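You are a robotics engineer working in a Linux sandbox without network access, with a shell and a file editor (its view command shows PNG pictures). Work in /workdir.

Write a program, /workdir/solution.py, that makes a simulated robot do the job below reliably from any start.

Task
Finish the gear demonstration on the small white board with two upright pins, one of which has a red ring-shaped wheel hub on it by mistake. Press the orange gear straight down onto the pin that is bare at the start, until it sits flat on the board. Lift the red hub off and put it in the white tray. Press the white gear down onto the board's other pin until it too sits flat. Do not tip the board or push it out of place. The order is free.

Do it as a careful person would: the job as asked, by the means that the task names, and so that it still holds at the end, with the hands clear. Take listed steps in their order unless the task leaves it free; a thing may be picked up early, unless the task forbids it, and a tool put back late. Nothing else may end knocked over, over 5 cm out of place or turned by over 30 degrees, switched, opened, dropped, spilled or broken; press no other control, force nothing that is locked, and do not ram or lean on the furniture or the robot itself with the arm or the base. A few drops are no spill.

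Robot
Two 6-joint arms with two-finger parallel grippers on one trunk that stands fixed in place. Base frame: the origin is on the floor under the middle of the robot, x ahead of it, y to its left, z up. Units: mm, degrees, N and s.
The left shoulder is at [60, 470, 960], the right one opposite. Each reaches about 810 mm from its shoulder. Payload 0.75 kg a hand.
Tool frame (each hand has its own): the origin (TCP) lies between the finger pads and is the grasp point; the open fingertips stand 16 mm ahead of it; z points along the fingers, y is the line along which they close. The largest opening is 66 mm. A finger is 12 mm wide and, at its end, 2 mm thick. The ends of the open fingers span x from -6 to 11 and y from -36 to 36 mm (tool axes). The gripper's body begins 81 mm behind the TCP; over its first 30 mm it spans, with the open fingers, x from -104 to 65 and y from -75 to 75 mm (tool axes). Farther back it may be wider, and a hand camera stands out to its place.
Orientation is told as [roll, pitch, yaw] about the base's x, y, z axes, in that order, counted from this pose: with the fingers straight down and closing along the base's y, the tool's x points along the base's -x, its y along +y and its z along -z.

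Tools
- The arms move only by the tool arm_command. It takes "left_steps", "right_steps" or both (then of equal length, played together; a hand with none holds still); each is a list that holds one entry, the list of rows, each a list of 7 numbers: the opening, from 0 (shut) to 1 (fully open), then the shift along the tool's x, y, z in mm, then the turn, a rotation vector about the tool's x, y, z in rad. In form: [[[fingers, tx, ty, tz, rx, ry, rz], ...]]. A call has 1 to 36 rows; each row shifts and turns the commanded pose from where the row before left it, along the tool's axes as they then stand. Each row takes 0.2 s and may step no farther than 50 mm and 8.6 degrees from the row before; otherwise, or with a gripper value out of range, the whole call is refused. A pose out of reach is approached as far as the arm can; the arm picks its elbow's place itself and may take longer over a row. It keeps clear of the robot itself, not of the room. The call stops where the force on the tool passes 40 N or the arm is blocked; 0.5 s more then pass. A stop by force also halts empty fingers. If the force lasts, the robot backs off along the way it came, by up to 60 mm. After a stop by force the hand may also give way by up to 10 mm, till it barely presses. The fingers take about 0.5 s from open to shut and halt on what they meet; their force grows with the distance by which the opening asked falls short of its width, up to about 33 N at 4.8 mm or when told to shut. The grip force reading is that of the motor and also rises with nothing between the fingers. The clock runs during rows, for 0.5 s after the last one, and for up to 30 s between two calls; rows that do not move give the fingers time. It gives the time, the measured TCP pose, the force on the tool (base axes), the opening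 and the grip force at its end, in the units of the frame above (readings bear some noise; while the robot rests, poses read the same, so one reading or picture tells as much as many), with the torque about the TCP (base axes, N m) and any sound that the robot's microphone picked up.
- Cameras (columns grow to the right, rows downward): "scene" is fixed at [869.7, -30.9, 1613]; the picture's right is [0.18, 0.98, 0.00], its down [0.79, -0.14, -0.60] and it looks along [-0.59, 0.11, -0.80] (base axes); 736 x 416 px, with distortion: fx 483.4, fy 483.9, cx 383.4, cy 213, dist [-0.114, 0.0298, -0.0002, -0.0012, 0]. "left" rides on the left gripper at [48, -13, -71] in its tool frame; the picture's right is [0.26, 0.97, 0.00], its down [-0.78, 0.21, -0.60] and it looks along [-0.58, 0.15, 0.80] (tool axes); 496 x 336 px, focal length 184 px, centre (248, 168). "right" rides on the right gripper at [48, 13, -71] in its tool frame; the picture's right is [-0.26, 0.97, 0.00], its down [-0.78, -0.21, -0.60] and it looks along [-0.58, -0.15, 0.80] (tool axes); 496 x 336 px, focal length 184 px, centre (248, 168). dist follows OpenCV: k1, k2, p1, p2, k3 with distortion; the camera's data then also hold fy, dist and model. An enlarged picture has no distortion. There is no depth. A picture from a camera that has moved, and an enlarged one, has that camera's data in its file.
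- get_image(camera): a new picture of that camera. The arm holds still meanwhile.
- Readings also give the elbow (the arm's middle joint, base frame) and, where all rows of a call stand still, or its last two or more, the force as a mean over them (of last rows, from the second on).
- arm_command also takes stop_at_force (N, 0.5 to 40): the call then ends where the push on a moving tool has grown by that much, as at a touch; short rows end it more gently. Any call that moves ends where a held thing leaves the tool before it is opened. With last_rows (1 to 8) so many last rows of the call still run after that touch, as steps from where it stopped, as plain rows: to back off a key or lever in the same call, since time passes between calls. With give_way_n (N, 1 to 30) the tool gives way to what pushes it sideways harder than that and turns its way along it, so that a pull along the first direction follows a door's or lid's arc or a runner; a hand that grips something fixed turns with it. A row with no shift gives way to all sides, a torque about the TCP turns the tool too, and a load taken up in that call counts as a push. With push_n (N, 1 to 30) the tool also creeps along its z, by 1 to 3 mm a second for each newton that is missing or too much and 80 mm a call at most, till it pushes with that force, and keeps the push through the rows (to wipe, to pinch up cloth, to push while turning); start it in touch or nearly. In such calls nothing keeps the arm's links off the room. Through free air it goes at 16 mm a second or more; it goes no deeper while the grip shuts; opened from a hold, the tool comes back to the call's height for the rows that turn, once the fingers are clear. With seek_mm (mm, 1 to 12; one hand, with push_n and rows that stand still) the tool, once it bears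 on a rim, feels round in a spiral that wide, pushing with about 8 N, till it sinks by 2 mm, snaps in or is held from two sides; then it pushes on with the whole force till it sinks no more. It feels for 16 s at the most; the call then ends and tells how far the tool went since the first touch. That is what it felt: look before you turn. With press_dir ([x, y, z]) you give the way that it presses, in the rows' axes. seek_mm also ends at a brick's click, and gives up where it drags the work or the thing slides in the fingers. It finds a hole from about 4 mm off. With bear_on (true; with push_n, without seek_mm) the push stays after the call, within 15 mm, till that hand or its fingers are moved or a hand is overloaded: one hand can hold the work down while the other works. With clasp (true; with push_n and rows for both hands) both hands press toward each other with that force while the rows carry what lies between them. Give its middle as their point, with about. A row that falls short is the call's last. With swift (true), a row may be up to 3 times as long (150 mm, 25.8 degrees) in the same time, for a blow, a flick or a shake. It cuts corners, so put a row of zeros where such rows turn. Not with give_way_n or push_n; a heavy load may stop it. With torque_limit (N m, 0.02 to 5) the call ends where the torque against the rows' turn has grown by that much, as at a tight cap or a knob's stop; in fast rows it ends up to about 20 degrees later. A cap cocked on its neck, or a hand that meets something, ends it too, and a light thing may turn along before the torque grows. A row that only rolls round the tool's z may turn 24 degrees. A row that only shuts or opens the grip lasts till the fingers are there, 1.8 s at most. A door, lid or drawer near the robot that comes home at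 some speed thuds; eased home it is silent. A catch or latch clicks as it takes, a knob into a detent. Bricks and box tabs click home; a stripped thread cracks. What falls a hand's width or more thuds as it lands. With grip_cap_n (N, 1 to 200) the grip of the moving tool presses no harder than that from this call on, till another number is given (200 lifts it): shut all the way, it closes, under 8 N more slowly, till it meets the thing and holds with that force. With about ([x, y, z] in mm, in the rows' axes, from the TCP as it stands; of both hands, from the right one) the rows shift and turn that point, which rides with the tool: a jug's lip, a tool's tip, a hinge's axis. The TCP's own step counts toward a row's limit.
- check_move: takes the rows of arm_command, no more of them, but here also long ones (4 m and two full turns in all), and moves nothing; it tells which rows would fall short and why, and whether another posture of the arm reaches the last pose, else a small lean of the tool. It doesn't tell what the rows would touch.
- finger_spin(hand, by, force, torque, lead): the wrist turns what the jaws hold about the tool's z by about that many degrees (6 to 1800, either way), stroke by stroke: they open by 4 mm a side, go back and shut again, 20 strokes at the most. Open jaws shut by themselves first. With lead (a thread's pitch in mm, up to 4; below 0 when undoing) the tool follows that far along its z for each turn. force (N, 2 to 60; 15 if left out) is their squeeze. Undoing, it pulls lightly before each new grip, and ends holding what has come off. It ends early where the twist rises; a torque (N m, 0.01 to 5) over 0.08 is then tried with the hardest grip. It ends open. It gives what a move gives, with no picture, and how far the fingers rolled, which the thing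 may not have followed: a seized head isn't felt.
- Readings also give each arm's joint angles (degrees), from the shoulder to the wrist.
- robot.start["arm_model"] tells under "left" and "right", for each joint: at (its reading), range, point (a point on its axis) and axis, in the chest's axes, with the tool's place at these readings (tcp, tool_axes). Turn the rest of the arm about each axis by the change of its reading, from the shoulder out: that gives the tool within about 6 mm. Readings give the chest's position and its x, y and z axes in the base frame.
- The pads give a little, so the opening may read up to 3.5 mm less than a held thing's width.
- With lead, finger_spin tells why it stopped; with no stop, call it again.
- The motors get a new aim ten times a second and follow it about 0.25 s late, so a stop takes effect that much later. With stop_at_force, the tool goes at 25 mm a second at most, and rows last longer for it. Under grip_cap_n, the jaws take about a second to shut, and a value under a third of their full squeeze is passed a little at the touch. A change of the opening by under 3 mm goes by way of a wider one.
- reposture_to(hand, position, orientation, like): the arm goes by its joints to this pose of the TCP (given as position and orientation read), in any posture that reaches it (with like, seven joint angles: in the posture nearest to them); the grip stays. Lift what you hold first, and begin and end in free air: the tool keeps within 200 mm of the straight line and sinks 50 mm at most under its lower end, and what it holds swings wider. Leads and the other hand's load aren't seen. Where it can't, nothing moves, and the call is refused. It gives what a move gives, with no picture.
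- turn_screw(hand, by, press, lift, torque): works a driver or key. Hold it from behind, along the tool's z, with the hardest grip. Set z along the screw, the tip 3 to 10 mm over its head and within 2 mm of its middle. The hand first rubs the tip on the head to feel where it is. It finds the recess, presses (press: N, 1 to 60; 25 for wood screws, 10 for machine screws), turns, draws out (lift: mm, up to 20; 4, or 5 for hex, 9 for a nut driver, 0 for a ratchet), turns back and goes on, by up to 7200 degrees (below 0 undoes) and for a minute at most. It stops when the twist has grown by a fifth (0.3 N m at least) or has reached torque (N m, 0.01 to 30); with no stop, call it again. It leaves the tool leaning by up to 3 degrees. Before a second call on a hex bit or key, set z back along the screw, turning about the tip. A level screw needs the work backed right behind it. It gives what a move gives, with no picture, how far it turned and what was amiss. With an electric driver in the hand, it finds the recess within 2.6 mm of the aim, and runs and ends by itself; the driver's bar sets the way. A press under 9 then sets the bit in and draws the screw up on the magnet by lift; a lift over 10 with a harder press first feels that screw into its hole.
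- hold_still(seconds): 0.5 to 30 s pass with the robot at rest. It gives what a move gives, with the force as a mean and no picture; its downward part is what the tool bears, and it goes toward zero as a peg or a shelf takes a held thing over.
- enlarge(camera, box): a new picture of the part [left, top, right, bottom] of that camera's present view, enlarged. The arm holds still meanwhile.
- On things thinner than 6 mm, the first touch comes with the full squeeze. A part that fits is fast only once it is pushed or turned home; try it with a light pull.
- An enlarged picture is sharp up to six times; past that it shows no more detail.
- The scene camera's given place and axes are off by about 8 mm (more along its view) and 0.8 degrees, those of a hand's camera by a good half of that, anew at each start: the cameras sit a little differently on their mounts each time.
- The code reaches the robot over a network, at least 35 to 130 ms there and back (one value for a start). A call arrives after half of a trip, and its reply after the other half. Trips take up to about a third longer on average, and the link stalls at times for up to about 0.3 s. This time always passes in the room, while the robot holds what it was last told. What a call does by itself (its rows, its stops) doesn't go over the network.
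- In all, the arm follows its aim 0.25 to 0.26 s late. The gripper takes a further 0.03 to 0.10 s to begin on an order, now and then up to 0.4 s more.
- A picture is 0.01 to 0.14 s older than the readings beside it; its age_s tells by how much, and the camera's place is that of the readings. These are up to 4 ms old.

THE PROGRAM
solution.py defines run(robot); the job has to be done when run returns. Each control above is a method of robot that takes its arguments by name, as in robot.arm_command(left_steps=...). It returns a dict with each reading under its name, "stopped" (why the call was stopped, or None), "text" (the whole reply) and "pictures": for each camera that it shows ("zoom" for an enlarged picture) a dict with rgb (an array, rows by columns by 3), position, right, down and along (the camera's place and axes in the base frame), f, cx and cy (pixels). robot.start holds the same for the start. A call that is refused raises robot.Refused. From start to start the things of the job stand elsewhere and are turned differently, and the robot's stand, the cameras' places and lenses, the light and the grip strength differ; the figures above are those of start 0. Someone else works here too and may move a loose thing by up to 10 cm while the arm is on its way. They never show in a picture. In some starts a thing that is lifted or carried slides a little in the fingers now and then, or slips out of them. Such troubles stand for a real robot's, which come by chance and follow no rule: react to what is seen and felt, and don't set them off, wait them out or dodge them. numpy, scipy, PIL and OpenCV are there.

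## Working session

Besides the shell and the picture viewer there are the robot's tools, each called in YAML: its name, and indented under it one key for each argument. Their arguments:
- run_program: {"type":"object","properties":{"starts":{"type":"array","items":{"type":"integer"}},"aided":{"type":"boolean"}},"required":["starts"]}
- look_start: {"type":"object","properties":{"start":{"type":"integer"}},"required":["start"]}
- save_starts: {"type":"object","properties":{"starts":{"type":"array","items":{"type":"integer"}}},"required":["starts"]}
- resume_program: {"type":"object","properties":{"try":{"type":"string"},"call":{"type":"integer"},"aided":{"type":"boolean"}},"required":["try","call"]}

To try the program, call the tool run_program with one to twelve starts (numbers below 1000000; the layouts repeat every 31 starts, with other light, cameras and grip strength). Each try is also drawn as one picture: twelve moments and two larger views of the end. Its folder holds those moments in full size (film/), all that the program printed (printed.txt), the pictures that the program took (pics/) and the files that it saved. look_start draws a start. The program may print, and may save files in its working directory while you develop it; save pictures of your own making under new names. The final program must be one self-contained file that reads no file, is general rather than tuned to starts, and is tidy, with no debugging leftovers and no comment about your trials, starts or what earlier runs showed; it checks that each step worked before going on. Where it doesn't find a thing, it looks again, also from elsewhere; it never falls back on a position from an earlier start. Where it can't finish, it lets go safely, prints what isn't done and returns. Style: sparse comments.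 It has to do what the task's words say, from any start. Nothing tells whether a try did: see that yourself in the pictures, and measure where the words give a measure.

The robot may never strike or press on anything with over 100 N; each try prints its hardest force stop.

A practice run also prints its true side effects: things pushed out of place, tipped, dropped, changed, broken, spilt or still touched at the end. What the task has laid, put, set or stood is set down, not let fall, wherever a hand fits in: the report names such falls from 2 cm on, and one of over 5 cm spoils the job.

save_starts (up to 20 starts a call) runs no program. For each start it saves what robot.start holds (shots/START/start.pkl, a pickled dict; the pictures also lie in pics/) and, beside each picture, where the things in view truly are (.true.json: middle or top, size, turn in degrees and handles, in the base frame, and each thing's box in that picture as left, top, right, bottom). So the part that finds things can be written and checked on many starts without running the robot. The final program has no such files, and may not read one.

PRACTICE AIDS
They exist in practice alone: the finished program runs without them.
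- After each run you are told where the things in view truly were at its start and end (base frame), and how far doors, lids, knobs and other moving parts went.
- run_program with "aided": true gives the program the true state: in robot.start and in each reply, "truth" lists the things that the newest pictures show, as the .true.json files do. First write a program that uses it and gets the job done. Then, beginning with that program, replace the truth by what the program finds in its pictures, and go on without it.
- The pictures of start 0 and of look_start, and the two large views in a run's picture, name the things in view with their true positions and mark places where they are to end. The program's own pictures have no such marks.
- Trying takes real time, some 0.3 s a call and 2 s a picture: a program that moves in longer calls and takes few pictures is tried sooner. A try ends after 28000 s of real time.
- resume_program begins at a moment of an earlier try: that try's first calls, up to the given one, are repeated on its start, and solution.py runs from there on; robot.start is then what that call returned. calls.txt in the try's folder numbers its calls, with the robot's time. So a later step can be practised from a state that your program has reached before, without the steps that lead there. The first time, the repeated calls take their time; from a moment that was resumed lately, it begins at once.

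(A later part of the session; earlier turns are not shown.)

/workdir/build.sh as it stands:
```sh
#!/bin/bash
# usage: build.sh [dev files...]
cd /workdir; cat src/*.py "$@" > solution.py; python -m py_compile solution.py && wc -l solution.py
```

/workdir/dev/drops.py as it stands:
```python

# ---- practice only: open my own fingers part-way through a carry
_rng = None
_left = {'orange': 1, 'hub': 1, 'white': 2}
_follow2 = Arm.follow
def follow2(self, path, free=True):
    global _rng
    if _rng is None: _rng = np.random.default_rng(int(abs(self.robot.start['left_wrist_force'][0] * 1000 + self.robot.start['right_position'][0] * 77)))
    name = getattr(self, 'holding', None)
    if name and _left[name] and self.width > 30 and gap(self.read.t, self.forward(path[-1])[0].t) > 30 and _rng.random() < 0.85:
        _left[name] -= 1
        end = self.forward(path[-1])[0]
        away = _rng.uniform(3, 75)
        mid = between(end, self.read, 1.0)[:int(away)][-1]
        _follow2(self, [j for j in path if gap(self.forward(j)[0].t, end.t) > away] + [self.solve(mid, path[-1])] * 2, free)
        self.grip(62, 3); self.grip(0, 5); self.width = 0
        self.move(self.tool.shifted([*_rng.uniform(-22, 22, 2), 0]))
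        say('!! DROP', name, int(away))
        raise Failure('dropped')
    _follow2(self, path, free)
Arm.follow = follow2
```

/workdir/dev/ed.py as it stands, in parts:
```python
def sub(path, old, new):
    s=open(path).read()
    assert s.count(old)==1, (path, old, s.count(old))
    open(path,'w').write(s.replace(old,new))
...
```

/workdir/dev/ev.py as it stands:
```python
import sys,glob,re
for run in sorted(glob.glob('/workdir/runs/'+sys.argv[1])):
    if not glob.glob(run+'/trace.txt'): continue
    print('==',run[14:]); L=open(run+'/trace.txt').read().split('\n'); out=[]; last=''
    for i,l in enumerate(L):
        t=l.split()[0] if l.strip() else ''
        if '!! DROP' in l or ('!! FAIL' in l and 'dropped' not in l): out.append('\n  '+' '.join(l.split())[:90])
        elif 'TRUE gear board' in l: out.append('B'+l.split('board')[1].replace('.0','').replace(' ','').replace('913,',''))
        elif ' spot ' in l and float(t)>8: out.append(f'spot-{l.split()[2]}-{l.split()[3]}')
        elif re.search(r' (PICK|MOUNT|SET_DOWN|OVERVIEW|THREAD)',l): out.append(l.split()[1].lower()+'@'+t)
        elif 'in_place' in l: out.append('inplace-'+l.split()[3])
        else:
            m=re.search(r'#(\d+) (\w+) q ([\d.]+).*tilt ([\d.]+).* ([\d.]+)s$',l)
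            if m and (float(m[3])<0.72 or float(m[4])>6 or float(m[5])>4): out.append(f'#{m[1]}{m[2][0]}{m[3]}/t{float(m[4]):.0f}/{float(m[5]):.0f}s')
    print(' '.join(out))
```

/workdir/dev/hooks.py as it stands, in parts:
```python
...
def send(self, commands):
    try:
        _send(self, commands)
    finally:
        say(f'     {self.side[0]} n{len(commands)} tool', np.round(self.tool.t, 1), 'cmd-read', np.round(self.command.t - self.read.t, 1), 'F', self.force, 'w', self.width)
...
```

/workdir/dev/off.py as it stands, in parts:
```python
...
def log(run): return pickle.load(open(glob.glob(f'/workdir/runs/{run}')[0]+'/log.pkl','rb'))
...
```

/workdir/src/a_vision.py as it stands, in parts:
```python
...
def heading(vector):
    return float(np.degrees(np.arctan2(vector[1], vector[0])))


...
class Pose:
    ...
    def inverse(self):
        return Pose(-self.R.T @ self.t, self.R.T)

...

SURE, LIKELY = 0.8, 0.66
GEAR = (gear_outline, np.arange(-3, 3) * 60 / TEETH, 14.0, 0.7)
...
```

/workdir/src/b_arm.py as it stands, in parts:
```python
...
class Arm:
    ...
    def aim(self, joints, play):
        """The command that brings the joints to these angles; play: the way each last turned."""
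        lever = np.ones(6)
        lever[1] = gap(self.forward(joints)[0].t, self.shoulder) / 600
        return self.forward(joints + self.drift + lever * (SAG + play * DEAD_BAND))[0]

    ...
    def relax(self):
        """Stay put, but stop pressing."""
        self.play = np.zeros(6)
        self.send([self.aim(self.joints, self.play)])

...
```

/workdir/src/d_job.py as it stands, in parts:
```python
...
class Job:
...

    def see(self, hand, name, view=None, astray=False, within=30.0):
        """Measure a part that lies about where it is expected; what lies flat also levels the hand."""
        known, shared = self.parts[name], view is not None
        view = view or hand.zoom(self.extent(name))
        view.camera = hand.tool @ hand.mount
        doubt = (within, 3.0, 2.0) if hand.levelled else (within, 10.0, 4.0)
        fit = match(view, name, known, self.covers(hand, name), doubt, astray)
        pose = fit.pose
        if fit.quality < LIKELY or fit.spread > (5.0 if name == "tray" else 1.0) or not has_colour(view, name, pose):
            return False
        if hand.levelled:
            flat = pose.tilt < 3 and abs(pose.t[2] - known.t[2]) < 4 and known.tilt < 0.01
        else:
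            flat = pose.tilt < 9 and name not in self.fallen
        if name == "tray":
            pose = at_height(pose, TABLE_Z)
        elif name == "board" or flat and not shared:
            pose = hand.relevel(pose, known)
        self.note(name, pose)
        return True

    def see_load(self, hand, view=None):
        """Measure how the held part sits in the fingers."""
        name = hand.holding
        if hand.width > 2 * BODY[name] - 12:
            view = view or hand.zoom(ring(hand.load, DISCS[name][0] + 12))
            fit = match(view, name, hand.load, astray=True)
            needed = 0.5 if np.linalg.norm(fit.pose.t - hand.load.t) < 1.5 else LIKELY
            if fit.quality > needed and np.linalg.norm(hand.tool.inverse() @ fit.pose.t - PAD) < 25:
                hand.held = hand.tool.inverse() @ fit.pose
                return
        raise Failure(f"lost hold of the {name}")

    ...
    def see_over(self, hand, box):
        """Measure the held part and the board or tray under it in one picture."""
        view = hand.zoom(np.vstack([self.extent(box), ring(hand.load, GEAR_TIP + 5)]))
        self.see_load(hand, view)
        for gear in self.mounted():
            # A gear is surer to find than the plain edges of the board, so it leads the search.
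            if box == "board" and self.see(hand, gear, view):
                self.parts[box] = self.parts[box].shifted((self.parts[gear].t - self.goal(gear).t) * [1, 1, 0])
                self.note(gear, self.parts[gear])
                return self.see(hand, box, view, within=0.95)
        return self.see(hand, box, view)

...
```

View /workdir/out/a.png

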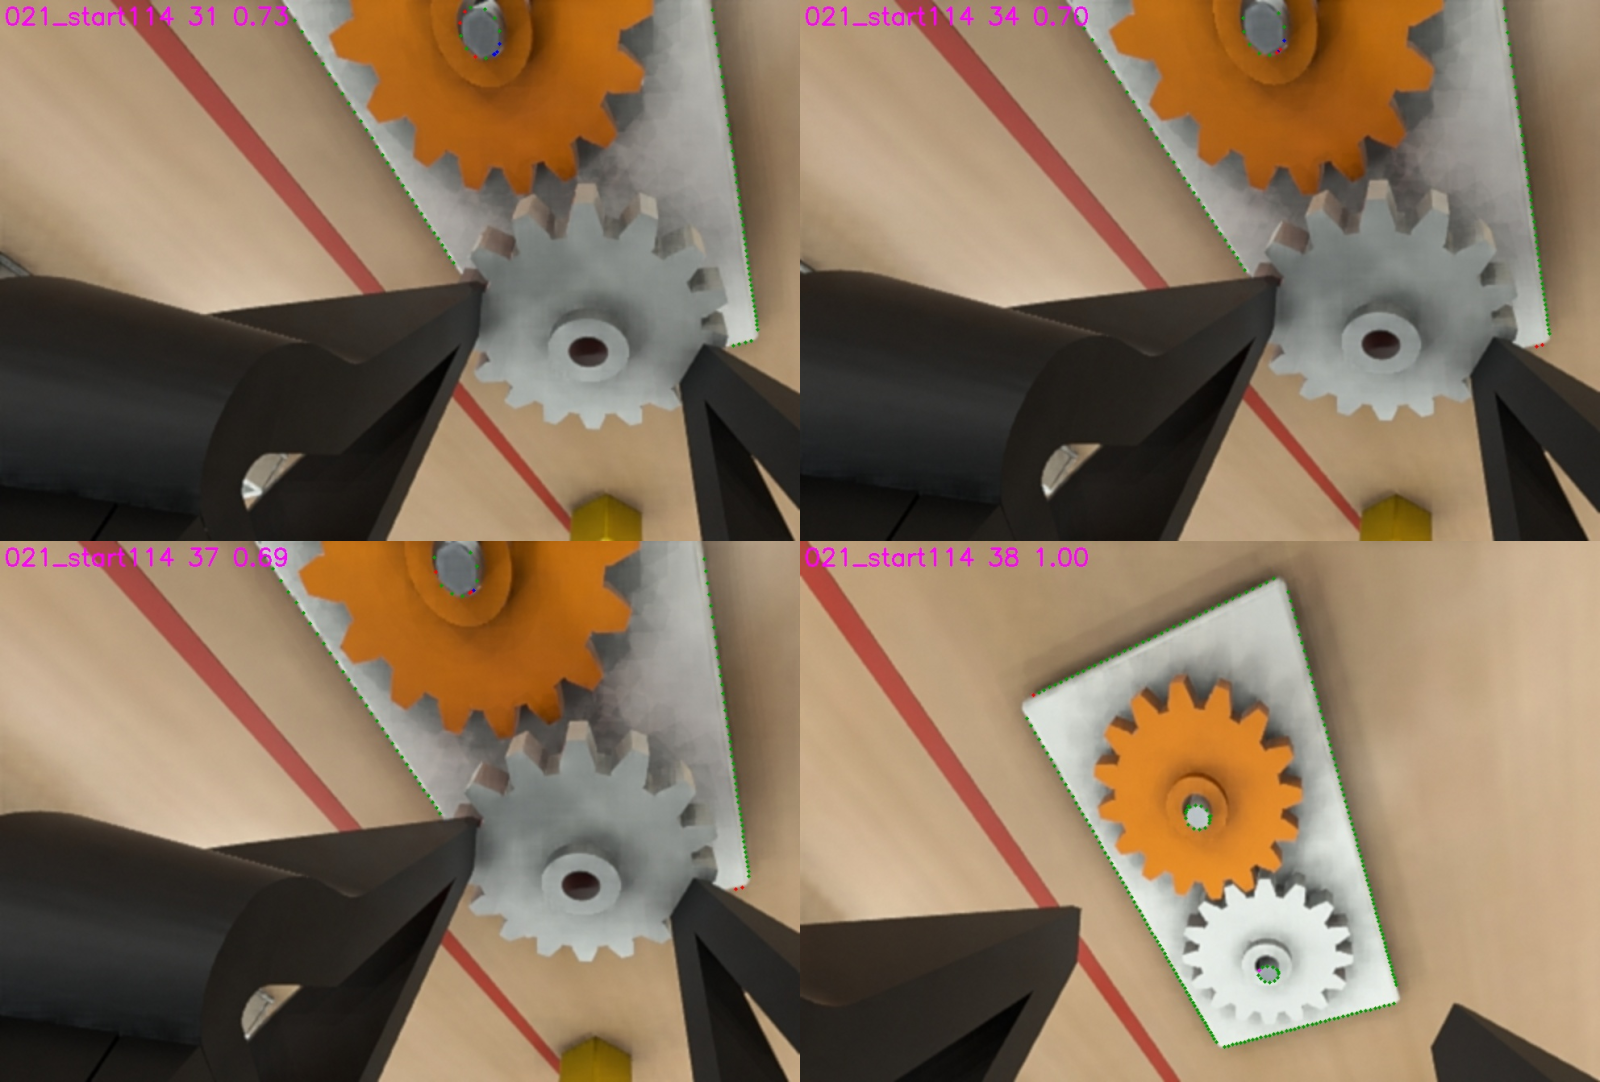

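```bash
cd /workdir && cat dev/off.py; cat > dev/t_sight.py <<'E'
exec(open('/workdir/dev/off.py').read())
for run in sys.argv[1:]:
    G=log(run)
    for m in G['matches']:
        if m['name']=='board' and len(m['covers'])>=3:
            v=G['views'][m['view']]; b=Pose(*m['fit']); cam=b.inverse()@v['cam'][0]
            print(run,m['n'],f"q {m['q']:.2f}",np.round(cam),'sight',round(heading(np.array([28,0,0])-cam)),'az',round(heading(-v['tool'][1][:,0])))
E
python dev/t_sight.py 021_start114 021_start102
```

```text
import glob,pickle,sys,os,time
for f in sorted(glob.glob('/workdir/src/*.py')): exec(compile(open(f).read(),f,'exec'))
raw_match=match
exec(open('/workdir/dev/hooks.py').read())
def log(run): return pickle.load(open(glob.glob(f'/workdir/runs/{run}')[0]+'/log.pkl','rb'))
def vw(L,i): e=L['views'][i]; return View(e['pic'],Pose(*e['cam']),GRIPPER_SIDE@(e['tool'][1].T@e['cam'][1]),[Pose(*e['tool'])@f for f in finger_corners(e['width'],35)])
def args(L,m): return vw(L,m['view']),m['name'],Pose(*m['guess']),[(Pose(c[0],c[1]),c[2],c[3]) for c in m['covers']],(30.0,*m['doubt'])[-3:],m['astray']
os.makedirs('/workdir/out/f',exist_ok=True); os.chdir('/workdir/out/f')
for f in glob.glob('*.jpg'): os.remove(f)
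021_start114 7 q 0.96 [-86.  31. 126.] sight -15 az -42
021_start114 9 q 0.95 [-87.  31. 121.] sight -15 az -42
021_start114 11 q 0.96 [-87.  30. 118.] sight -15 az -41
021_start114 12 q 0.94 [-88.  48. 202.] sight -23 az -39
021_start114 31 q 0.73 [-32.  26. 124.] sight -24 az -39
021_start114 34 q 0.70 [-30.  27. 119.] sight -25 az -38
021_start114 37 q 0.69 [-30.  27. 117.] sight -25 az -39
021_start114 38 q 1.00 [-86.  51. 201.] sight -24 az -38
021_start102 7 q 1.00 [-82.  22. 119.] sight -11 az -32
021_start102 9 q 0.96 [-83.  21. 110.] sight -11 az -32
021_start102 11 q 0.97 [-81.  21. 109.] sight -11 az -32
021_start102 13 q 0.97 [-82.  21. 108.] sight -11 az -32
021_start102 15 q 0.97 [-82.  22. 108.] sight -11 az -32
021_start102 17 q 0.98 [-82.  21. 109.] sight -11 az -32
021_start102 18 q 0.96 [-83.  38. 195.] sight -19 az -32
021_start102 39 q 0.97 [-32. -47. 106.] sight 38 az 30
021_start102 42 q 0.92 [-25. -43.  98.] sight 39 az 33
021_start102 45 q 0.94 [-26. -43.  96.] sight 39 az 32
021_start102 48 q 0.97 [-25. -43.  99.] sight 39 az 32
021_start102 51 q 0.89 [-26. -43.  98.] sight 39 az 32
021_start102 54 q 0.91 [-25. -44. 101.] sight 40 az 32
021_start102 57 q 0.96 [-26. -43.  99.] sight 39 az 32
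021_start102 60 q 0.98 [-25. -43.  99.] sight 39 az 32
021_start102 61 q 0.90 [-93.  46. 189.] sight -21 az -31
```

```bash
cd /workdir && awk '$1>=139 && $1<=182' runs/021_start102/trace.txt | grep -v '#' | cut -c1-190
```

```text
 139.1      l n6 tool [550.6 263.3 960.5] cmd-read [ 4.5 -1.9 35.6] F [ -2.5   0.7 -10.2] w 49.0 move err [-0.4  0.7  0.8] [ 0.3 -0.1 -0.3]
 139.1 MOUNT left
 139.1 THREAD left 63.83816905456689
 139.1        TRUE gear (573.0, 163.0, 945.0, -59.0, 5)
 142.1      l n10 tool [569.8 170.  956.2] cmd-read [ 3.  -3.2 17.7] F [-25.7  18.4  -7.5] w 49.0 move err [-0.46  1.41 -3.44] [-0.4  0.5  0. ]
 142.1        TRUE gear (514.0, 170.0, 912.0, 165.0, 0)
 142.1   OVER board True load-goal [ 0.31 -7.11 32.03] tilt 4.88 held [ 5.1   0.22 20.08] rise 4.7 [-0.1  -5.15 -0.31]
 142.1        TRUE gear (572.0, 171.0, 933.0, -56.0, 0)
 146.2      l n10 tool [570.1 176.9 949.3] cmd-read [ 2.2 -3.  13.8] F [-12.2   8.5  -1.6] w 49.0 settle err [-1.2  -0.27 -3.27] [0.2 0.3 0. ]
 146.2   OVER board True load-goal [-0.86  1.15 20.89] tilt 0.45 held [ 5.12  0.22 20.09] rise 4.8 [ 0.09 -5.7  -0.36]
 146.2        TRUE gear (572.0, 170.0, 931.0, -56.0, 1)
 150.4      l n10 tool [570.1 176.  947. ] cmd-read [ 2.6 -3.  15.5] F [-19.2  13.2  -3.7] w 49.0 settle err [-0.7  -0.32 -2.86] [ 0.3  0.4 -0.1]
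 150.4        TRUE gear (514.0, 170.0, 912.0, 165.0, 0)
 150.4   OVER board True load-goal [-1.12  0.53 18.09] tilt 0.55 held [ 5.12  0.24 20.11] rise 4.5 [ 0.08 -5.8  -0.36]
 150.4        TRUE gear (571.0, 169.0, 933.0, -57.0, 1)
 152.4      l n3 tool [569.6 174.2 949.2] cmd-read [ 2.9 -1.5 21.7] F [ 15.7 -11.2   5.9] w 49.0 move err [-0.07 -2.24 -2.43] [-0.   0.  -0.2]
 152.4        TRUE gear (572.0, 169.0, 933.0, -56.0, 1)
 155.0      l n10 tool [570.1 174.9 949.2] cmd-read [ 2.9 -2.3 14.6] F [-12.6   9.9  -1.8] w 49.0 settle err [-0.54 -1.11 -0.63] [-0.   0.2 -0. ]
 155.0        TRUE gear (514.0, 170.0, 912.0, 165.0, 0)
 155.0   OVER board True load-goal [-1.01 -0.52 20.6 ] tilt 0.53 held [ 5.1   0.25 20.15] rise 4.7 [ 0.16 -5.45 -0.39]
 155.0        TRUE gear (572.0, 170.0, 933.0, -57.0, 0)
 158.6      l n10 tool [570.4 175.6 949.5] cmd-read [ 3.1 -2.9 14.7] F [-5.1  3.1  1.5] w 49.0 settle err [-0.39 -0.31 -0.36] [ 0.3  0.1 -0.2]
 158.6   OVER board True load-goal [-0.64  0.17 20.74] tilt 0.53 held [ 5.15  0.24 20.07] rise 4.5 [ 0.08 -5.78 -0.36]
 158.6        TRUE gear (574.0, 168.0, 930.0, -57.0, 1)
 161.7      l n5 tool [572.2 174.2 946.3] cmd-read [ 1.9 -1.7  9.9] F [ 21.2 -15.   15.8] w 49.0
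 161.7        TRUE gear (514.0, 170.0, 912.0, 165.0, 0)
 161.7        TRUE gear (574.0, 168.0, 934.0, -57.0, 1)
 162.8      l n3 tool [571.6 173.5 950.2] cmd-read [ 4.  -3.  21.3] F [-23.2  16.3  -9. ] w 49.0 move err [-0.6  -0.7  -1.37] [-0.3  0.1  0. ]
 162.8        TRUE gear (573.0, 168.0, 936.0, -56.0, 1)
 165.4      l n10 tool [571.2 174.1 951.8] cmd-read [ 2.1 -1.6 12.5] F [ 2.5 -2.4  5.7] w 49.0 settle err [ 0.76 -1.78  2.  ] [-0.4 -0.5  0. ]
 165.4        TRUE gear (514.0, 170.0, 912.0, 165.0, 0)
 165.4   OVER board True load-goal [ 0.11 -1.72 23.15] tilt 0.70 held [ 5.1   0.21 20.12] rise 4.4 [ 0.04 -5.74 -0.35]
 165.4        TRUE gear (572.0, 170.0, 933.0, -56.0, 0)
 169.3      l n10 tool [570.5 175.9 949.2] cmd-read [ 2.6 -2.8 14.1] F [-11.2   7.   -1.2] w 49.0 settle err [-0.04  0.02 -0.64] [ 0.  -0.   0.1]
 169.3   OVER board True load-goal [-0.7   0.47 20.88] tilt 0.20 held [ 5.12  0.23 20.13] rise 4.5 [ 0.06 -5.84 -0.35]
 169.3        TRUE gear (573.0, 170.0, 933.0, -68.0, 1)
 173.0      l n10 tool [571.  175.6 948.9] cmd-read [ 2.1 -3.  14.7] F [-7.2  6.4  0.5] w 48.2 settle err [ 0.57 -0.05 -0.97] [-0.2  0.2 -0.1]
 173.0        TRUE gear (514.0, 170.0, 912.0, 165.0, 0)
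 173.0   OVER board True load-goal [-0.42 -0.12 20.15] tilt 1.17 held [ 5.14  0.36 20.33] rise 4.5 [ 0.04 -5.78 -0.35]
 173.0        TRUE gear (514.0, 169.0, 912.0, 164.0, 0)
 173.0        TRUE gear (573.0, 169.0, 925.0, -69.0, 1)
 176.3      l n4 tool [570.9 174.3 941.1] cmd-read [ 1.9 -2.  15.3] F [11.4 -7.6  7.6] w 48.2
 176.3        TRUE gear (513.0, 169.0, 912.0, 164.0, 0)
 176.3        TRUE gear (573.0, 169.0, 913.0, -69.0, 1)
 176.3        TRUE gear board (544.0, 170.0, 913.0, 0.0, 0)
 178.3      l n7 tool [570.7 175.1 929.1] cmd-read [ 2.3 -0.8 13.6] F [ 22.4 -16.8  12.6] w 48.2
 178.3 RELEASE left
 178.3        TRUE gear (514.0, 169.0, 912.0, 164.0, 0)
 178.3        TRUE gear (574.0, 169.0, 919.0, -69.0, 1)
 178.3        TRUE gear board (545.0, 169.0, 913.0, -1.0, 0)
 179.1      l n1 tool [571.5 174.6 935.1] cmd-read [ 4.5 -2.  24.3] F [-20.4  14.   -7.4] w 48.2
 179.1        TRUE gear (573.0, 169.0, 912.0, -69.0, 0)
 180.7      l n4 tool [572.  174.9 936.2] cmd-read [ 4.  -2.3 23.2] F [-11.8   7.7  -4. ] w 56.9
 180.7        TRUE gear (514.0, 169.0, 912.0, 164.0, 0)
```

```bash
cd /workdir && cat > dev/t_rel.py <<'E'
import sys,glob,re
import numpy as np
for run in sorted(glob.glob('/workdir/runs/'+sys.argv[1])):
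    if not glob.glob(run+'/trace.txt'): continue
    L=[l for l in open(run+'/trace.txt').read().split('\n') if ' tool ' in l or 'RELEASE' in l]
    o=[]
    for i,l in enumerate(L):
        if 'RELEASE' in l:
            g=lambda l:[np.array(x.split(),float) for x in re.findall(r'\[([^\]]*)\]',l)[:2]]
            a,b,c=g(L[i-1]),g(L[i+1]),g(L[i+2])
            o.append(f"cmd{a[1][2]:.0f}>{b[1][2]:.0f} dz {b[0][2]-a[0][2]:.1f},{c[0][2]-a[0][2]:.1f} xy {np.hypot(*(c[0]-a[0])[:2]):.1f}")
    print(run[14:],' | '.join(o))
E
python dev/t_rel.py '019*'; python dev/t_rel.py '02*'; grep -n -B3 -A3 "def release" src_v3/d_job.py; sed -n '/def release/,/return/p' src_v3/d_job.py
```

```text
019_start104 cmd7>24 dz -0.2,-0.2 xy 0.7 | cmd20>28 dz 0.0,-0.1 xy 0.9 | cmd2>21 dz 0.2,0.4 xy 0.1 | cmd10>28 dz 0.0,0.5 xy 0.3
019_start109 cmd6>22 dz 0.1,0.3 xy 0.1 | cmd11>24 dz 0.2,1.3 xy 0.5 | cmd3>18 dz -0.2,0.0 xy 0.9 | cmd9>23 dz 3.1,3.5 xy 1.1
020_start111 cmd10>25 dz 0.0,0.6 xy 0.8 | cmd10>28 dz -0.1,-2.7 xy 2.2 | cmd8>24 dz 0.2,-0.3 xy 0.9 | cmd11>30 dz -0.3,0.2 xy 1.0
020_start112 cmd8>25 dz -0.3,1.1 xy 0.2 | cmd5>26 dz 0.1,0.9 xy 0.5 | cmd5>20 dz 0.5,1.1 xy 0.7 | cmd8>28 dz 0.1,0.3 xy 0.3
020_start113 cmd7>21 dz 1.0,1.5 xy 0.5 | cmd9>22 dz -0.2,-0.3 xy 0.5 | cmd8>22 dz -0.1,0.4 xy 0.8 | cmd8>24 dz 0.0,0.3 xy 0.4
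021_start102 cmd8>23 dz 0.1,-0.9 xy 0.7 | cmd5>22 dz 0.1,-0.1 xy 0.1 | cmd7>27 dz 0.0,-0.8 xy 1.0 | cmd14>24 dz 6.0,7.1 xy 1.3
021_start114 cmd5>21 dz 0.5,1.8 xy 0.2 | cmd2>21 dz 0.1,0.1 xy 0.3 | cmd3>21 dz 0.1,0.4 xy 0.3 | cmd9>24 dz 0.1,0.3 xy 0.9
310-        poses = [Pose(place.t, turn("z", yaw)) @ hand.held.inverse() for yaw in yaws]
311-        return self.roomiest(hand, name, poses, 2 * BODY[name] + 7)
312-
313:    def release(self, hand):
314-        name, load = hand.holding, hand.load
315-        hand.grip(2 * BODY[name] + 7)
316-        hand.holding = None
    def release(self, hand):
        name, load = hand.holding, hand.load
        hand.grip(2 * BODY[name] + 7)
        hand.holding = None
        hand.move(hand.tool.shifted(22 * UP), pace=6)
        hand.opening = FULL_OPENING
        return load
```

```bash
cd /workdir && cat dev/ed.py && python - <<'E'
exec(open('/workdir/dev/ed.py').read())
sub(B,'''        self.play = np.zeros(6)
        self.send([self.aim(self.joints, self.play)])''','''        self.play = 0.6 * self.play
        self.send([self.aim(self.joints, self.play)])''')
sub(D,'''    def see(self, hand, name, view=None, astray=False, within=30.0):''','''    def see(self, hand, name, view=None, astray=False, placed=False):''')
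sub(D,'''        doubt = (within, 3.0, 2.0) if hand.levelled else (within, 10.0, 4.0)
''','''        within, needed = (0.95, PLAUSIBLE) if placed else (30.0, LIKELY)
        doubt = (within, 3.0, 2.0) if hand.levelled else (within, 10.0, 4.0)
''')
sub(D,'''        if fit.quality < LIKELY or fit.spread''','''        if fit.quality < needed or fit.spread''')
sub(D,'within=0.95','placed=True')
sub(D,'needed = 0.5 if','needed = PLAUSIBLE if')
sub(A,'SURE, LIKELY = 0.8, 0.66','SURE, LIKELY, PLAUSIBLE = 0.8, 0.66, 0.53')
E
./build.sh dev/hooks.py dev/drops.py
```

```text
def sub(path, old, new):
    s=open(path).read()
    assert s.count(old)==1, (path, old, s.count(old))
    open(path,'w').write(s.replace(old,new))
A,B,C,D=['/workdir/src/'+n for n in ('a_vision.py','b_arm.py','c_eye.py','d_job.py')]
1422 solution.py
```

run_program:
  starts: [115,116,117,118,119,120]
  aided: true

```text
start 115: the program ran to its end; ended at 336 s after 247 calls; force stops 0; side effects: hub tipped; picture: runs/022_start115/film.png
truly, at the start (base frame, mm): bored gear middle [539.0, -178.0, 904.0], turned 5.0 degrees; first gear pin top [500.0, -72.0, 908.0], turned -90.0 degrees; wheel hub middle [558.0, -74.0, 913.0], turned 0.0 degrees; white sorting tray top [520.0, -312.0, 903.0], turned 0.0 degrees; bored gear middle [458.0, 151.0, 904.0], turned -121.0 degrees; second gear pin top [558.0, -72.0, 908.0], turned -90.0 degrees; sorting tray middle [520.0, -312.0, 911.0], turned 0.0 degrees; gear board middle [530.0, -72.0, 913.0], turned 0.0 degrees; third island drawer middle [486.0, -383.0, 784.0], slid to 0.0 (shut 0.0, open 312.0); second island drawer middle [486.0, 201.0, 784.0], slid to 0.0 (shut 0.0, open 312.0); printed cube middle [700.0, -122.0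, 914.0], turned 25.0 degrees; glue stick middle [640.0, 300.0, 948.0], turned 0.0 degrees
truly, at the end (base frame, mm): bored gear middle [499.0, -73.0, 912.0], turned 9.0 degrees; first gear pin top [499.0, -73.0, 908.0], turned -90.0 degrees; wheel hub middle [561.0, -188.0, 926.0], turned 48.0 degrees; white sorting tray top [520.0, -312.0, 903.0], turned 0.0 degrees; bored gear middle [458.0, 151.0, 904.0], turned -121.0 degrees; second gear pin top [557.0, -73.0, 908.0], turned -90.0 degrees; sorting tray middle [520.0, -312.0, 911.0], turned 0.0 degrees; third island drawer middle [486.0, -383.0, 784.0], slid to 0.0 (shut 0.0, open 312.0); glue stick middle [640.0, 300.0, 948.0], turned 0.0 degrees; second island drawer middle [486.0, 201.0, 784.0], slid to 0.0 (shut 0.0, open 312.0); gear board middle [529.0, -73.0, 913.0], turned 0.0 degrees
truly, parts that move: third island drawer slides from 0 (shut) to 312 (open) mm: 0 at the start, 0 to 0 on the way, 0 at the end; second island drawer slides from 0 (shut) to 312 (open) mm: 0 at the start, 0 to 0 on the way, 0 at the end; third pull-out board slides from 0 (shut) to 300 (open) mm: 0 at the start, 0 to 0 on the way, 0 at the end; wheel hub rib slides from 0 (shut) to 2 (open) mm: -0 at the start, -0 to -0 on the way, -0 at the end; second pull-out board slides from 0 (shut) to 300 (open) mm: 0 at the start, 0 to 0 on the way, 0 at the end; first island drawer slides from 0 (shut) to 312 (open) mm: 0 at the start, 0 to 0 on the way, 0 at the end; white printer model dial turns from 0 (shut) to 60 (open) degrees: -0 at the start, -0 to -0 on the way, -0 at the end
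Gave up: could not find the hub
Not done: the red hub is not in the tray; the white gear is not on its pin

start 116: the program ran to its end; ended at 210 s after 142 calls; force stops 0; side effects: none; picture: runs/022_start116/film.png
truly, at the start (base frame, mm): bored gear middle [403.0, 15.0, 904.0], turned 85.0 degrees; first gear pin top [389.0, 120.0, 908.0], turned -90.0 degrees; wheel hub middle [447.0, 116.0, 913.0], turned 0.0 degrees; white sorting tray top [409.0, -120.0, 903.0], turned 0.0 degrees; bored gear middle [360.0, 208.0, 904.0], turned 160.0 degrees; second gear pin top [447.0, 120.0, 908.0], turned -90.0 degrees; sorting tray middle [409.0, -120.0, 911.0], turned 0.0 degrees; gear board middle [419.0, 120.0, 913.0], turned 0.0 degrees; printed cube middle [589.0, 70.0, 914.0], turned 25.0 degrees; second island drawer middle [436.0, 301.0, 784.0], slid to 0.0 (shut 0.0, open 312.0); glue stick middle [590.0, 400.0, 948.0], turned 0.0 degrees; third island drawer middle [436.0, -283.0, 784.0], slid to 0.0 (shut 0.0, open 312.0); printed cube middle [659.0, -20.0, 914.0], turned 50.0 degrees
truly, at the end (base frame, mm): bored gear middle [389.0, 121.0, 912.0], turned 93.0 degrees; first gear pin top [389.0, 121.0, 908.0], turned -92.0 degrees; wheel hub middle [405.0, -121.0, 908.0], turned -17.0 degrees; white sorting tray top [409.0, -120.0, 903.0], turned 0.0 degrees; bored gear middle [446.0, 119.0, 912.0], turned -123.0 degrees; second gear pin top [447.0, 119.0, 908.0], turned -92.0 degrees; sorting tray middle [409.0, -120.0, 911.0], turned 0.0 degrees; third island drawer middle [436.0, -283.0, 784.0], slid to 0.0 (shut 0.0, open 312.0); gear board middle [419.0, 120.0, 913.0], turned -2.0 degrees; white printer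 model dial middle [615.0, -525.0, 940.0], turned to -0.0 degrees (shut 0.0, open 60.0)
truly, parts that move: second island drawer slides from 0 (shut) to 312 (open) mm: 0 at the start, 0 to 0 on the way, 0 at the end; third island drawer slides from 0 (shut) to 312 (open) mm: 0 at the start, 0 to 0 on the way, 0 at the end; second pull-out board slides from 0 (shut) to 300 (open) mm: 0 at the start, 0 to 0 on the way, 0 at the end; white printer model dial turns from 0 (shut) to 60 (open) degrees: -0 at the start, -0 to -0 on the way, -0 at the end; wheel hub rib slides from 0 (shut) to 2 (open) mm: -0 at the start, -0 to -0 on the way, -0 at the end
Done: both gears sit on their pins, the hub is in the tray.

start 117: the program ran to its end; ended at 313 s after 198 calls; force stops 0; side effects: none; picture: runs/022_start117/film.png
truly, at the start (base frame, mm): bored gear middle [416.0, -17.0, 904.0], turned 83.0 degrees; first gear pin top [500.0, 80.0, 908.0], turned -90.0 degrees; wheel hub middle [558.0, 76.0, 913.0], turned 0.0 degrees; white sorting tray top [520.0, -160.0, 903.0], turned 0.0 degrees; bored gear middle [470.0, 225.0, 904.0], turned -142.0 degrees; second gear pin top [558.0, 80.0, 908.0], turned -90.0 degrees; sorting tray middle [520.0, -160.0, 911.0], turned 0.0 degrees; gear board middle [530.0, 80.0, 913.0], turned 0.0 degrees; second island drawer middle [486.0, 301.0, 784.0], slid to 0.0 (shut 0.0, open 312.0); third island drawer middle [486.0, -283.0, 784.0], slid to 0.0 (shut 0.0, open 312.0); glue stick middle [640.0, 400.0, 948.0], turned 0.0 degrees
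truly, at the end (base frame, mm): bored gear middle [498.0, 81.0, 912.0], turned 135.0 degrees; first gear pin top [498.0, 80.0, 908.0], turned -90.0 degrees; wheel hub middle [519.0, -155.0, 908.0], turned -28.0 degrees; white sorting tray top [521.0, -159.0, 903.0], turned 0.0 degrees; bored gear middle [555.0, 79.0, 912.0], turned -139.0 degrees; second gear pin top [556.0, 80.0, 908.0], turned -90.0 degrees; glue stick middle [640.0, 400.0, 948.0], turned 0.0 degrees; second island drawer middle [486.0, 301.0, 784.0], slid to 0.0 (shut 0.0, open 312.0); sorting tray middle [521.0, -159.0, 911.0], turned 0.0 degrees; third island drawer middle [486.0, -283.0, 784.0], slid to 0.0 (shut 0.0, open 312.0); white printer model dial middle [665.0, -525.0, 940.0], turned to -0.0 degrees (shut 0.0, open 60.0); gear board middle [528.0, 80.0, 913.0], turned 0.0 degrees
truly, parts that move: second island drawer slides from 0 (shut) to 312 (open) mm: 0 at the start, 0 to 0 on the way, 0 at the end; third island drawer slides from 0 (shut) to 312 (open) mm: 0 at the start, 0 to 0 on the way, 0 at the end; second pull-out board slides from 0 (shut) to 300 (open) mm: 0 at the start, 0 to 0 on the way, 0 at the end; wheel hub rib slides from 0 (shut) to 2 (open) mm: -0 at the start, -0 to -0 on the way, -0 at the end; third pull-out board slides from 0 (shut) to 300 (open) mm: 0 at the start, 0 to 0 on the way, 0 at the end; white printer model dial turns from 0 (shut) to 60 (open) degrees: -0 at the start, -0 to -0 on the way, -0 at the end
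Done: both gears sit on their pins, the hub is in the tray.

start 118: the program ran to its end; ended at 291 s after 168 calls; force stops 0; side effects: none; picture: runs/022_start118/film.png
truly, at the start (base frame, mm): bored gear middle [348.0, 17.0, 904.0], turned -164.0 degrees; first gear pin top [455.0, 120.0, 908.0], turned -90.0 degrees; wheel hub middle [513.0, 116.0, 913.0], turned 0.0 degrees; white sorting tray top [475.0, -120.0, 903.0], turned 0.0 degrees; bored gear middle [444.0, 223.0, 904.0], turned 99.0 degrees; second gear pin top [513.0, 120.0, 908.0], turned -90.0 degrees; gear board middle [485.0, 120.0, 913.0], turned 0.0 degrees; sorting tray middle [475.0, -120.0, 911.0], turned 0.0 degrees; second island drawer middle [486.0, 301.0, 784.0], slid to 0.0 (shut 0.0, open 312.0); printed cube middle [655.0, 70.0, 914.0], turned 25.0 degrees; third island drawer middle [486.0, -283.0, 784.0], slid to 0.0 (shut 0.0, open 312.0); glue stick middle [640.0, 400.0, 948.0], turned 0.0 degrees
truly, at the end (base frame, mm): bored gear middle [454.0, 120.0, 912.0], turned -173.0 degrees; first gear pin top [455.0, 119.0, 908.0], turned -90.0 degrees; wheel hub middle [475.0, -121.0, 908.0], turned -37.0 degrees; white sorting tray top [476.0, -119.0, 903.0], turned 0.0 degrees; bored gear middle [513.0, 118.0, 912.0], turned -170.0 degrees; second gear pin top [513.0, 119.0, 908.0], turned -90.0 degrees; second island drawer middle [486.0, 301.0, 784.0], slid to 0.0 (shut 0.0, open 312.0); third island drawer middle [486.0, -283.0, 784.0], slid to 0.0 (shut 0.0, open 312.0); sorting tray middle [476.0, -119.0, 911.0], turned 0.0 degrees; gear board middle [485.0, 119.0, 913.0], turned 0.0 degrees; white printer model dial middle [665.0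, -525.0, 940.0], turned to -0.0 degrees (shut 0.0, open 60.0)
truly, parts that move: second island drawer slides from 0 (shut) to 312 (open) mm: 0 at the start, 0 to 0 on the way, 0 at the end; third island drawer slides from 0 (shut) to 312 (open) mm: 0 at the start, 0 to 0 on the way, 0 at the end; white printer model dial turns from 0 (shut) to 60 (open) degrees: -0 at the start, -0 to -0 on the way, -0 at the end; second pull-out board slides from 0 (shut) to 300 (open) mm: 0 at the start, 0 to 0 on the way, 0 at the end; wheel hub rib slides from 0 (shut) to 2 (open) mm: -0 at the start, -0 to -0 on the way, -0 at the end; third pull-out board slides from 0 (shut) to 300 (open) mm: 0 at the start, 0 to 0 on the way, 0 at the end
Done: both gears sit on their pins, the hub is in the tray.

start 119: the program ran to its end; ended at 166 s after 100 calls; force stops 0; side effects: none; picture: runs/022_start119/film.png
truly, at the start (base frame, mm): bored gear middle [424.0, 87.0, 904.0], turned -93.0 degrees; first gear pin top [399.0, 170.0, 908.0], turned -90.0 degrees; wheel hub middle [457.0, 166.0, 913.0], turned 0.0 degrees; white sorting tray top [419.0, -70.0, 903.0], turned 0.0 degrees; bored gear middle [435.0, 275.0, 904.0], turned -157.0 degrees; second gear pin top [457.0, 170.0, 908.0], turned -90.0 degrees; sorting tray middle [419.0, -70.0, 911.0], turned 0.0 degrees; gear board middle [429.0, 170.0, 913.0], turned 0.0 degrees; printed cube middle [599.0, 120.0, 914.0], turned 25.0 degrees; second island drawer middle [486.0, 351.0, 784.0], slid to 0.0 (shut 0.0, open 312.0); third island drawer middle [486.0, -233.0, 784.0], slid to 0.0 (shut 0.0, open 312.0); printed cube middle [669.0, 30.0, 914.0], turned 50.0 degrees; glue stick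 middle [640.0, 450.0, 948.0], turned 0.0 degrees
truly, at the end (base frame, mm): bored gear middle [397.0, 169.0, 912.0], turned -69.0 degrees; first gear pin top [398.0, 168.0, 908.0], turned -91.0 degrees; wheel hub middle [431.0, 17.0, 905.0], turned -39.0 degrees; white sorting tray top [419.0, -70.0, 903.0], turned 0.0 degrees; bored gear middle [435.0, 275.0, 904.0], turned -157.0 degrees; second gear pin top [456.0, 167.0, 908.0], turned -91.0 degrees; gear board middle [428.0, 168.0, 913.0], turned -1.0 degrees; second island drawer middle [486.0, 351.0, 784.0], slid to 0.0 (shut 0.0, open 312.0); glue stick middle [640.0, 450.0, 948.0], turned 0.0 degrees; white printer model dial middle [665.0, -475.0, 940.0], turned to -0.0 degrees (shut 0.0, open 60.0); third island drawer middle [486.0, -233.0, 784.0], slid to 0.0 (shut 0.0, open 312.0); sorting tray middle [419.0, -70.0, 911.0], turned 0.0 degrees; printed cube middle [599.0, 120.0, 914.0], turned 25.0 degrees
truly, parts that move: second island drawer slides from 0 (shut) to 312 (open) mm: 0 at the start, 0 to 0 on the way, 0 at the end; third island drawer slides from 0 (shut) to 312 (open) mm: 0 at the start, 0 to 0 on the way, 0 at the end; white printer model dial turns from 0 (shut) to 60 (open) degrees: -0 at the start, -0 to -0 on the way, -0 at the end; second pull-out board slides from 0 (shut) to 300 (open) mm: 0 at the start, 0 to 0 on the way, 0 at the end; wheel hub rib slides from 0 (shut) to 2 (open) mm: -0 at the start, -0 to -0 on the way, -0 at the end; third pull-out board slides from 0 (shut) to 300 (open) mm: 0 at the start, 0 to 0 on the way, 0 at the end
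Gave up: the hub is not where it was
Not done: the red hub is not in the tray; the white gear is not on its pin

start 120: the program ran to its end; ended at 199 s after 128 calls; force stops 0; side effects: none; picture: runs/022_start120/film.png
truly, at the start (base frame, mm): bored gear middle [329.0, 99.0, 904.0], turned 117.0 degrees; first gear pin top [419.0, 170.0, 908.0], turned -90.0 degrees; wheel hub middle [477.0, 166.0, 913.0], turned 0.0 degrees; white sorting tray top [439.0, -70.0, 903.0], turned 0.0 degrees; bored gear middle [441.0, 331.0, 904.0], turned -103.0 degrees; second gear pin top [477.0, 170.0, 908.0], turned -90.0 degrees; sorting tray middle [439.0, -70.0, 911.0], turned 0.0 degrees; gear board middle [449.0, 170.0, 913.0], turned 0.0 degrees; glue stick middle [590.0, 450.0, 948.0], turned 0.0 degrees; second island drawer middle [436.0, 351.0, 784.0], slid to 0.0 (shut 0.0, open 312.0); printed cube middle [619.0, 120.0, 914.0], turned 25.0 degrees; hex driver middle [690.0, 470.0, 910.0], turned 80.0 degrees; third island drawer middle [436.0, -233.0, 784.0], slid to 0.0 (shut 0.0, open 312.0); test dowel middle [790.0, 450.0, 985.0], turned 0.0 degrees; printed cube middle [689.0, 30.0, 914.0], turned 50.0 degrees
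truly, at the end (base frame, mm): bored gear middle [418.0, 169.0, 912.0], turned 177.0 degrees; first gear pin top [419.0, 169.0, 908.0], turned -90.0 degrees; wheel hub middle [441.0, -70.0, 908.0], turned -17.0 degrees; white sorting tray top [439.0, -70.0, 903.0], turned 0.0 degrees; bored gear middle [476.0, 168.0, 912.0], turned -2.0 degrees; second gear pin top [477.0, 168.0, 908.0], turned -90.0 degrees; glue stick middle [590.0, 450.0, 948.0], turned 0.0 degrees; gear board middle [449.0, 169.0, 913.0], turned 0.0 degrees; white printer model dial middle [615.0, -475.0, 940.0], turned to -0.0 degrees (shut 0.0, open 60.0); sorting tray middle [439.0, -70.0, 911.0], turned 0.0 degrees; hex driver middle [690.0, 470.0, 910.0], turned 80.0 degrees; white printer bed carriage middle [673.0, -625.0, 1021.0], slid to -0.0 (shut -50.0, open 30.0); white printer build plate middle [673.0, -625.0, 1057.0], turned -90.0 degrees; printed cube middle [619.0, 120.0, 914.0], turned 25.0 degrees
truly, parts that move: second island drawer slides from 0 (shut) to 312 (open) mm: 0 at the start, 0 to 0 on the way, 0 at the end; third island drawer slides from 0 (shut) to 312 (open) mm: 0 at the start, 0 to 0 on the way, 0 at the end; white printer bed carriage slides from -50 (shut) to 30 (open) mm: -0 at the start, -0 to -0 on the way, -0 at the end; wheel hub rib slides from 0 (shut) to 2 (open) mm: -0 at the start, -0 to -0 on the way, -0 at the end; white printer model dial turns from 0 (shut) to 60 (open) degrees: -0 at the start, -0 to -0 on the way, -0 at the end
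Done: both gears sit on their pins, the hub is in the tray.
```

```bash
cd /workdir && python dev/ev.py '022*' | cut -c1-900
```

```text
== 022_start115
B(530,-72,0,0) overview@4.3 pick@15.3 mount@25.4 thread@25.4 
  31.8 !! DROP orange 54 #6o0.19/t1/2s spot-orange-True pick@39.0 mount@47.6 thread@47.6 B(530,-73,0,0) B(529,-73,0,0) inplace-True pick@73.5 
  89.0 !! DROP hub 73 #23h0.12/t0/1s spot-hub-False overview@98.2 spot-hub-False overview@102.1 spot-hub-False overview@107.5 spot-hub-False spot-hub-False spot-hub-False spot-hub-False spot-hub-False 
  117.2 !! FAIL in locate could not find the hub #24h0.10/t0/0s spot-hub-False overview@128.3 spot-hub-False overview@132.3 spot-hub-False overview@137.5 spot-hub-False spot-hub-False spot-hub-False spot-hub-False spot-hub-False 
  147.6 !! FAIL in locate could not find the hub #25h0.13/t1/1s spot-hub-False overview@158.8 spot-hub-False overview@162.7 spot-hub-False overview@168.0 spot-hub-False spot-hub-False spot-hub-False spot-hub-False spot-hub-False 
  177.6 !! FAIL in locate could not find the hub #26h0.14/t1/1s spot-hub-False overview@188.7 spot-hub-False overview@192.7 spot-hub-False overview@197.9 spot-hub-False spot-hub-False spot-hub-False spot-hub-False spot-hub-False 
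  207.7 !! FAIL in locate could not find the hub #27h0.11/t0/1s spot-hub-False overview@218.8 spot-hub-False overview@222.7 spot-hub-False overview@228.0 spot-hub-False spot-hub-False spot-hub-False spot-hub-False spot-hub-False 
  237.9 !! FAIL in locate could not find the hub #28h0.12/t1/1s spot-hub-False overview@248.9 spot-hub-False overview@253.0 spot-hub-False overview@258.2 spot-hub-False spot-hub-False spot-hub-False spot-hub-False spot-hub-False 
  268.1 !! FAIL in locate could not find the hub #29h0.16/t0/1s spot-hub-False overview@279.3 spot-hub-False overview@283.3 spot-hub-False overview@288.7 spot-hub-False spot-hub-False spot-hub-False spot-hub-False spot-hub-False 
  298.8 !! FAIL in locate could not find the hub #30h0.14/t0/1s spot-hub-False overview@310.3 spot-hub-False overview@314.4 spot-hub-False overview@319.7 spot-hub-False spot-hub-False spot-hub-False spot-hub-False spot-hub-False 
  329.6 !! FAIL in locate could not find the hub 
  332.3 !! FAIL in bring could not find the hub
== 022_start116
B(419,120,0,0) overview@4.7 pick@15.3 mount@24.3 thread@24.3 
  30.7 !! DROP orange 51 #6o0.22/t3/2s spot-orange-True #7o0.99/t13/2s pick@37.4 #8o0.97/t13/0s #9o0.98/t13/0s #10o0.96/t12/0s mount@50.7 thread@50.7 inplace-True pick@72.4 B(419,119,-1,0) set_down@83.8 B(419,120,-1,0) 
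  90.4 !! DROP hub 72 #23h0.29/t4/1s spot-hub-True pick@104.3 set_down@121.0 inplace-True pick@140.1 mount@153.1 thread@153.1 
  159.4 !! DROP white 59 #37w0.27/t1/2s spot-white-True #38w0.99/t12/0s pick@166.7 #39w0.95/t11/0s #40w0.94/t11/0s #41w0.88/t12/0s mount@181.2 thread@181.2 B(419,120,-2,0) inplace-True
== 022_start117
B(530,80,0,0) overview@4.5 pick@16.2 #4o0.05/t1/2s 
  19.5 !! FAIL in pick the orange is not where it was #5o0.05/t0/2s spot-orange-True pick@29.2 mount@39.6 thread@39.6 
  47.2 !! DROP orange 46 pick@52.4 mount@63.3 thread@63.3 
  72.0 !! FAIL in thread the left arm was stopped: stopped in row 8 (left hand): the held th 
  72.0 !! FAIL in mount the left arm was stopped: stopped in row 8 (left hand): the held thi #16o0.14/t2/2s spot-orange-True pick@79.3 mount@89.9 thread@89.9 B(530,79,0,0) inplace-True pick@112.8 B(530,80,0,0) set_down@121.5 
  128.9 !! DROP hub 22 pick@140.3 #35t0.99/t4/8s set_down@153.3 inplace-True pick@179.8 mount@194.3 thread@194.3 
  201.3 !! DROP white 34 #43w0.16/t7/2s spot-white-True pick@209.2 B(530,79,0,0) mount@225.2 thread@225.2 
  231.2 !! DROP white 21 #48w0.17/t4/2s spot-white-True #49w0.96/t14/0s pick@239.2 #50w0.94/t14/0s #51w0.93/t15/0s #52w0.97/t14/0s mount@252.6 thread@252.6 thread@256.9 
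  263.6 !! FAIL in search the left arm was stopped: stopped in row 7 (left hand): the held t 
  263.6 !! FAIL in locate the left arm was stopped: stopped in row 7 (left hand): the held t 
  263.6 !! FAIL in mount the left arm was stopped: stopped in row 7 (left hand): the held th #60w0.95/t12/0s #62w0.90/t11/0s inplace-False pick@269.9 #63w0.93/t11/0s #64w0.98/t11/1s #65w0.99/t11/0s #66w0.93/t11/0s mount@287.1 thread@287.1 B(529,80,0,0) B(528,80,0,0) inplace-True
== 022_start118
B(485,120,0,0) overview@4.6 pick@15.6 mount@25.2 thread@25.2 
  31.8 !! DROP orange 30 #6o0.12/t2/2s spot-orange-True pick@39.2 mount@49.5 thread@49.5 inplace-True pick@99.0 set_down@111.2 
  119.2 !! DROP hub 46 #32h0.19/t11/1s spot-hub-True pick@132.9 #38t0.65/t10/8s #39t0.45/t7/7s spot-tray-True #40t0.99/t5/8s set_down@164.6 #42t1.00/t5/8s inplace-True pick@196.1 mount@204.7 thread@204.7 
  212.0 !! DROP white 54 #47w0.86/t10/0s pick@216.3 #48w0.80/t11/1s #49w0.81/t11/0s #50w0.84/t12/0s mount@231.1 thread@231.1 
  237.9 !! DROP white 33 pick@243.1 mount@257.3 thread@257.3 #60b0.68/t1/3s #63b0.63/t0/4s B(485,119,0,0) inplace-True
== 022_start119
B(429,170,0,0) overview@4.5 pick@15.7 mount@24.9 thread@24.9 B(428,170,0,0) inplace-True pick@48.1 B(428,168,-1,0) 
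  68.5 !! DROP hub 72 #18h0.08/t1/1s spot-hub-True pick@82.6 #20h0.52/t6/1s 
  86.8 !! FAIL in pick the hub is not where it was pick@92.5 #22h0.56/t5/1s 
  96.8 !! FAIL in pick the hub is not where it was pick@102.4 #24h0.55/t6/1s 
  106.8 !! FAIL in pick the hub is not where it was pick@112.5 #26h0.57/t6/1s 
  116.8 !! FAIL in pick the hub is not where it was pick@122.4 #28h0.56/t6/1s 
  126.8 !! FAIL in pick the hub is not where it was pick@132.5 #30h0.53/t6/1s 
  137.0 !! FAIL in pick the hub is not where it was pick@142.6 #32h0.60/t6/1s 
  146.8 !! FAIL in pick the hub is not where it was pick@152.5 #34h0.57/t5/1s 
  157.0 !! FAIL in pick the hub is not where it was 
  160.9 !! FAIL in bring the hub is not where it was
== 022_start120
B(449,170,0,0) overview@4.5 pick@15.2 mount@25.1 thread@25.1 
  31.4 !! DROP orange 60 #6o0.12/t1/2s spot-orange-True #7o0.97/t14/0s pick@38.2 #8o0.98/t15/0s #9o0.98/t15/0s #10o0.94/t14/0s mount@51.2 thread@51.2 inplace-True pick@70.6 set_down@86.1 inplace-True pick@106.2 mount@115.1 thread@115.1 
  122.1 !! DROP white 48 #29w0.95/t15/2s pick@125.9 #30w0.92/t14/1s #31w0.93/t15/0s B(449,169,0,0) #32w0.94/t14/0s mount@141.6 thread@141.6 
  148.4 !! DROP white 24 #33w0.15/t2/2s spot-white-True pick@157.3 mount@173.1 thread@173.1 B(449,169,-1,0) B(449,169,0,0) inplace-True
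```

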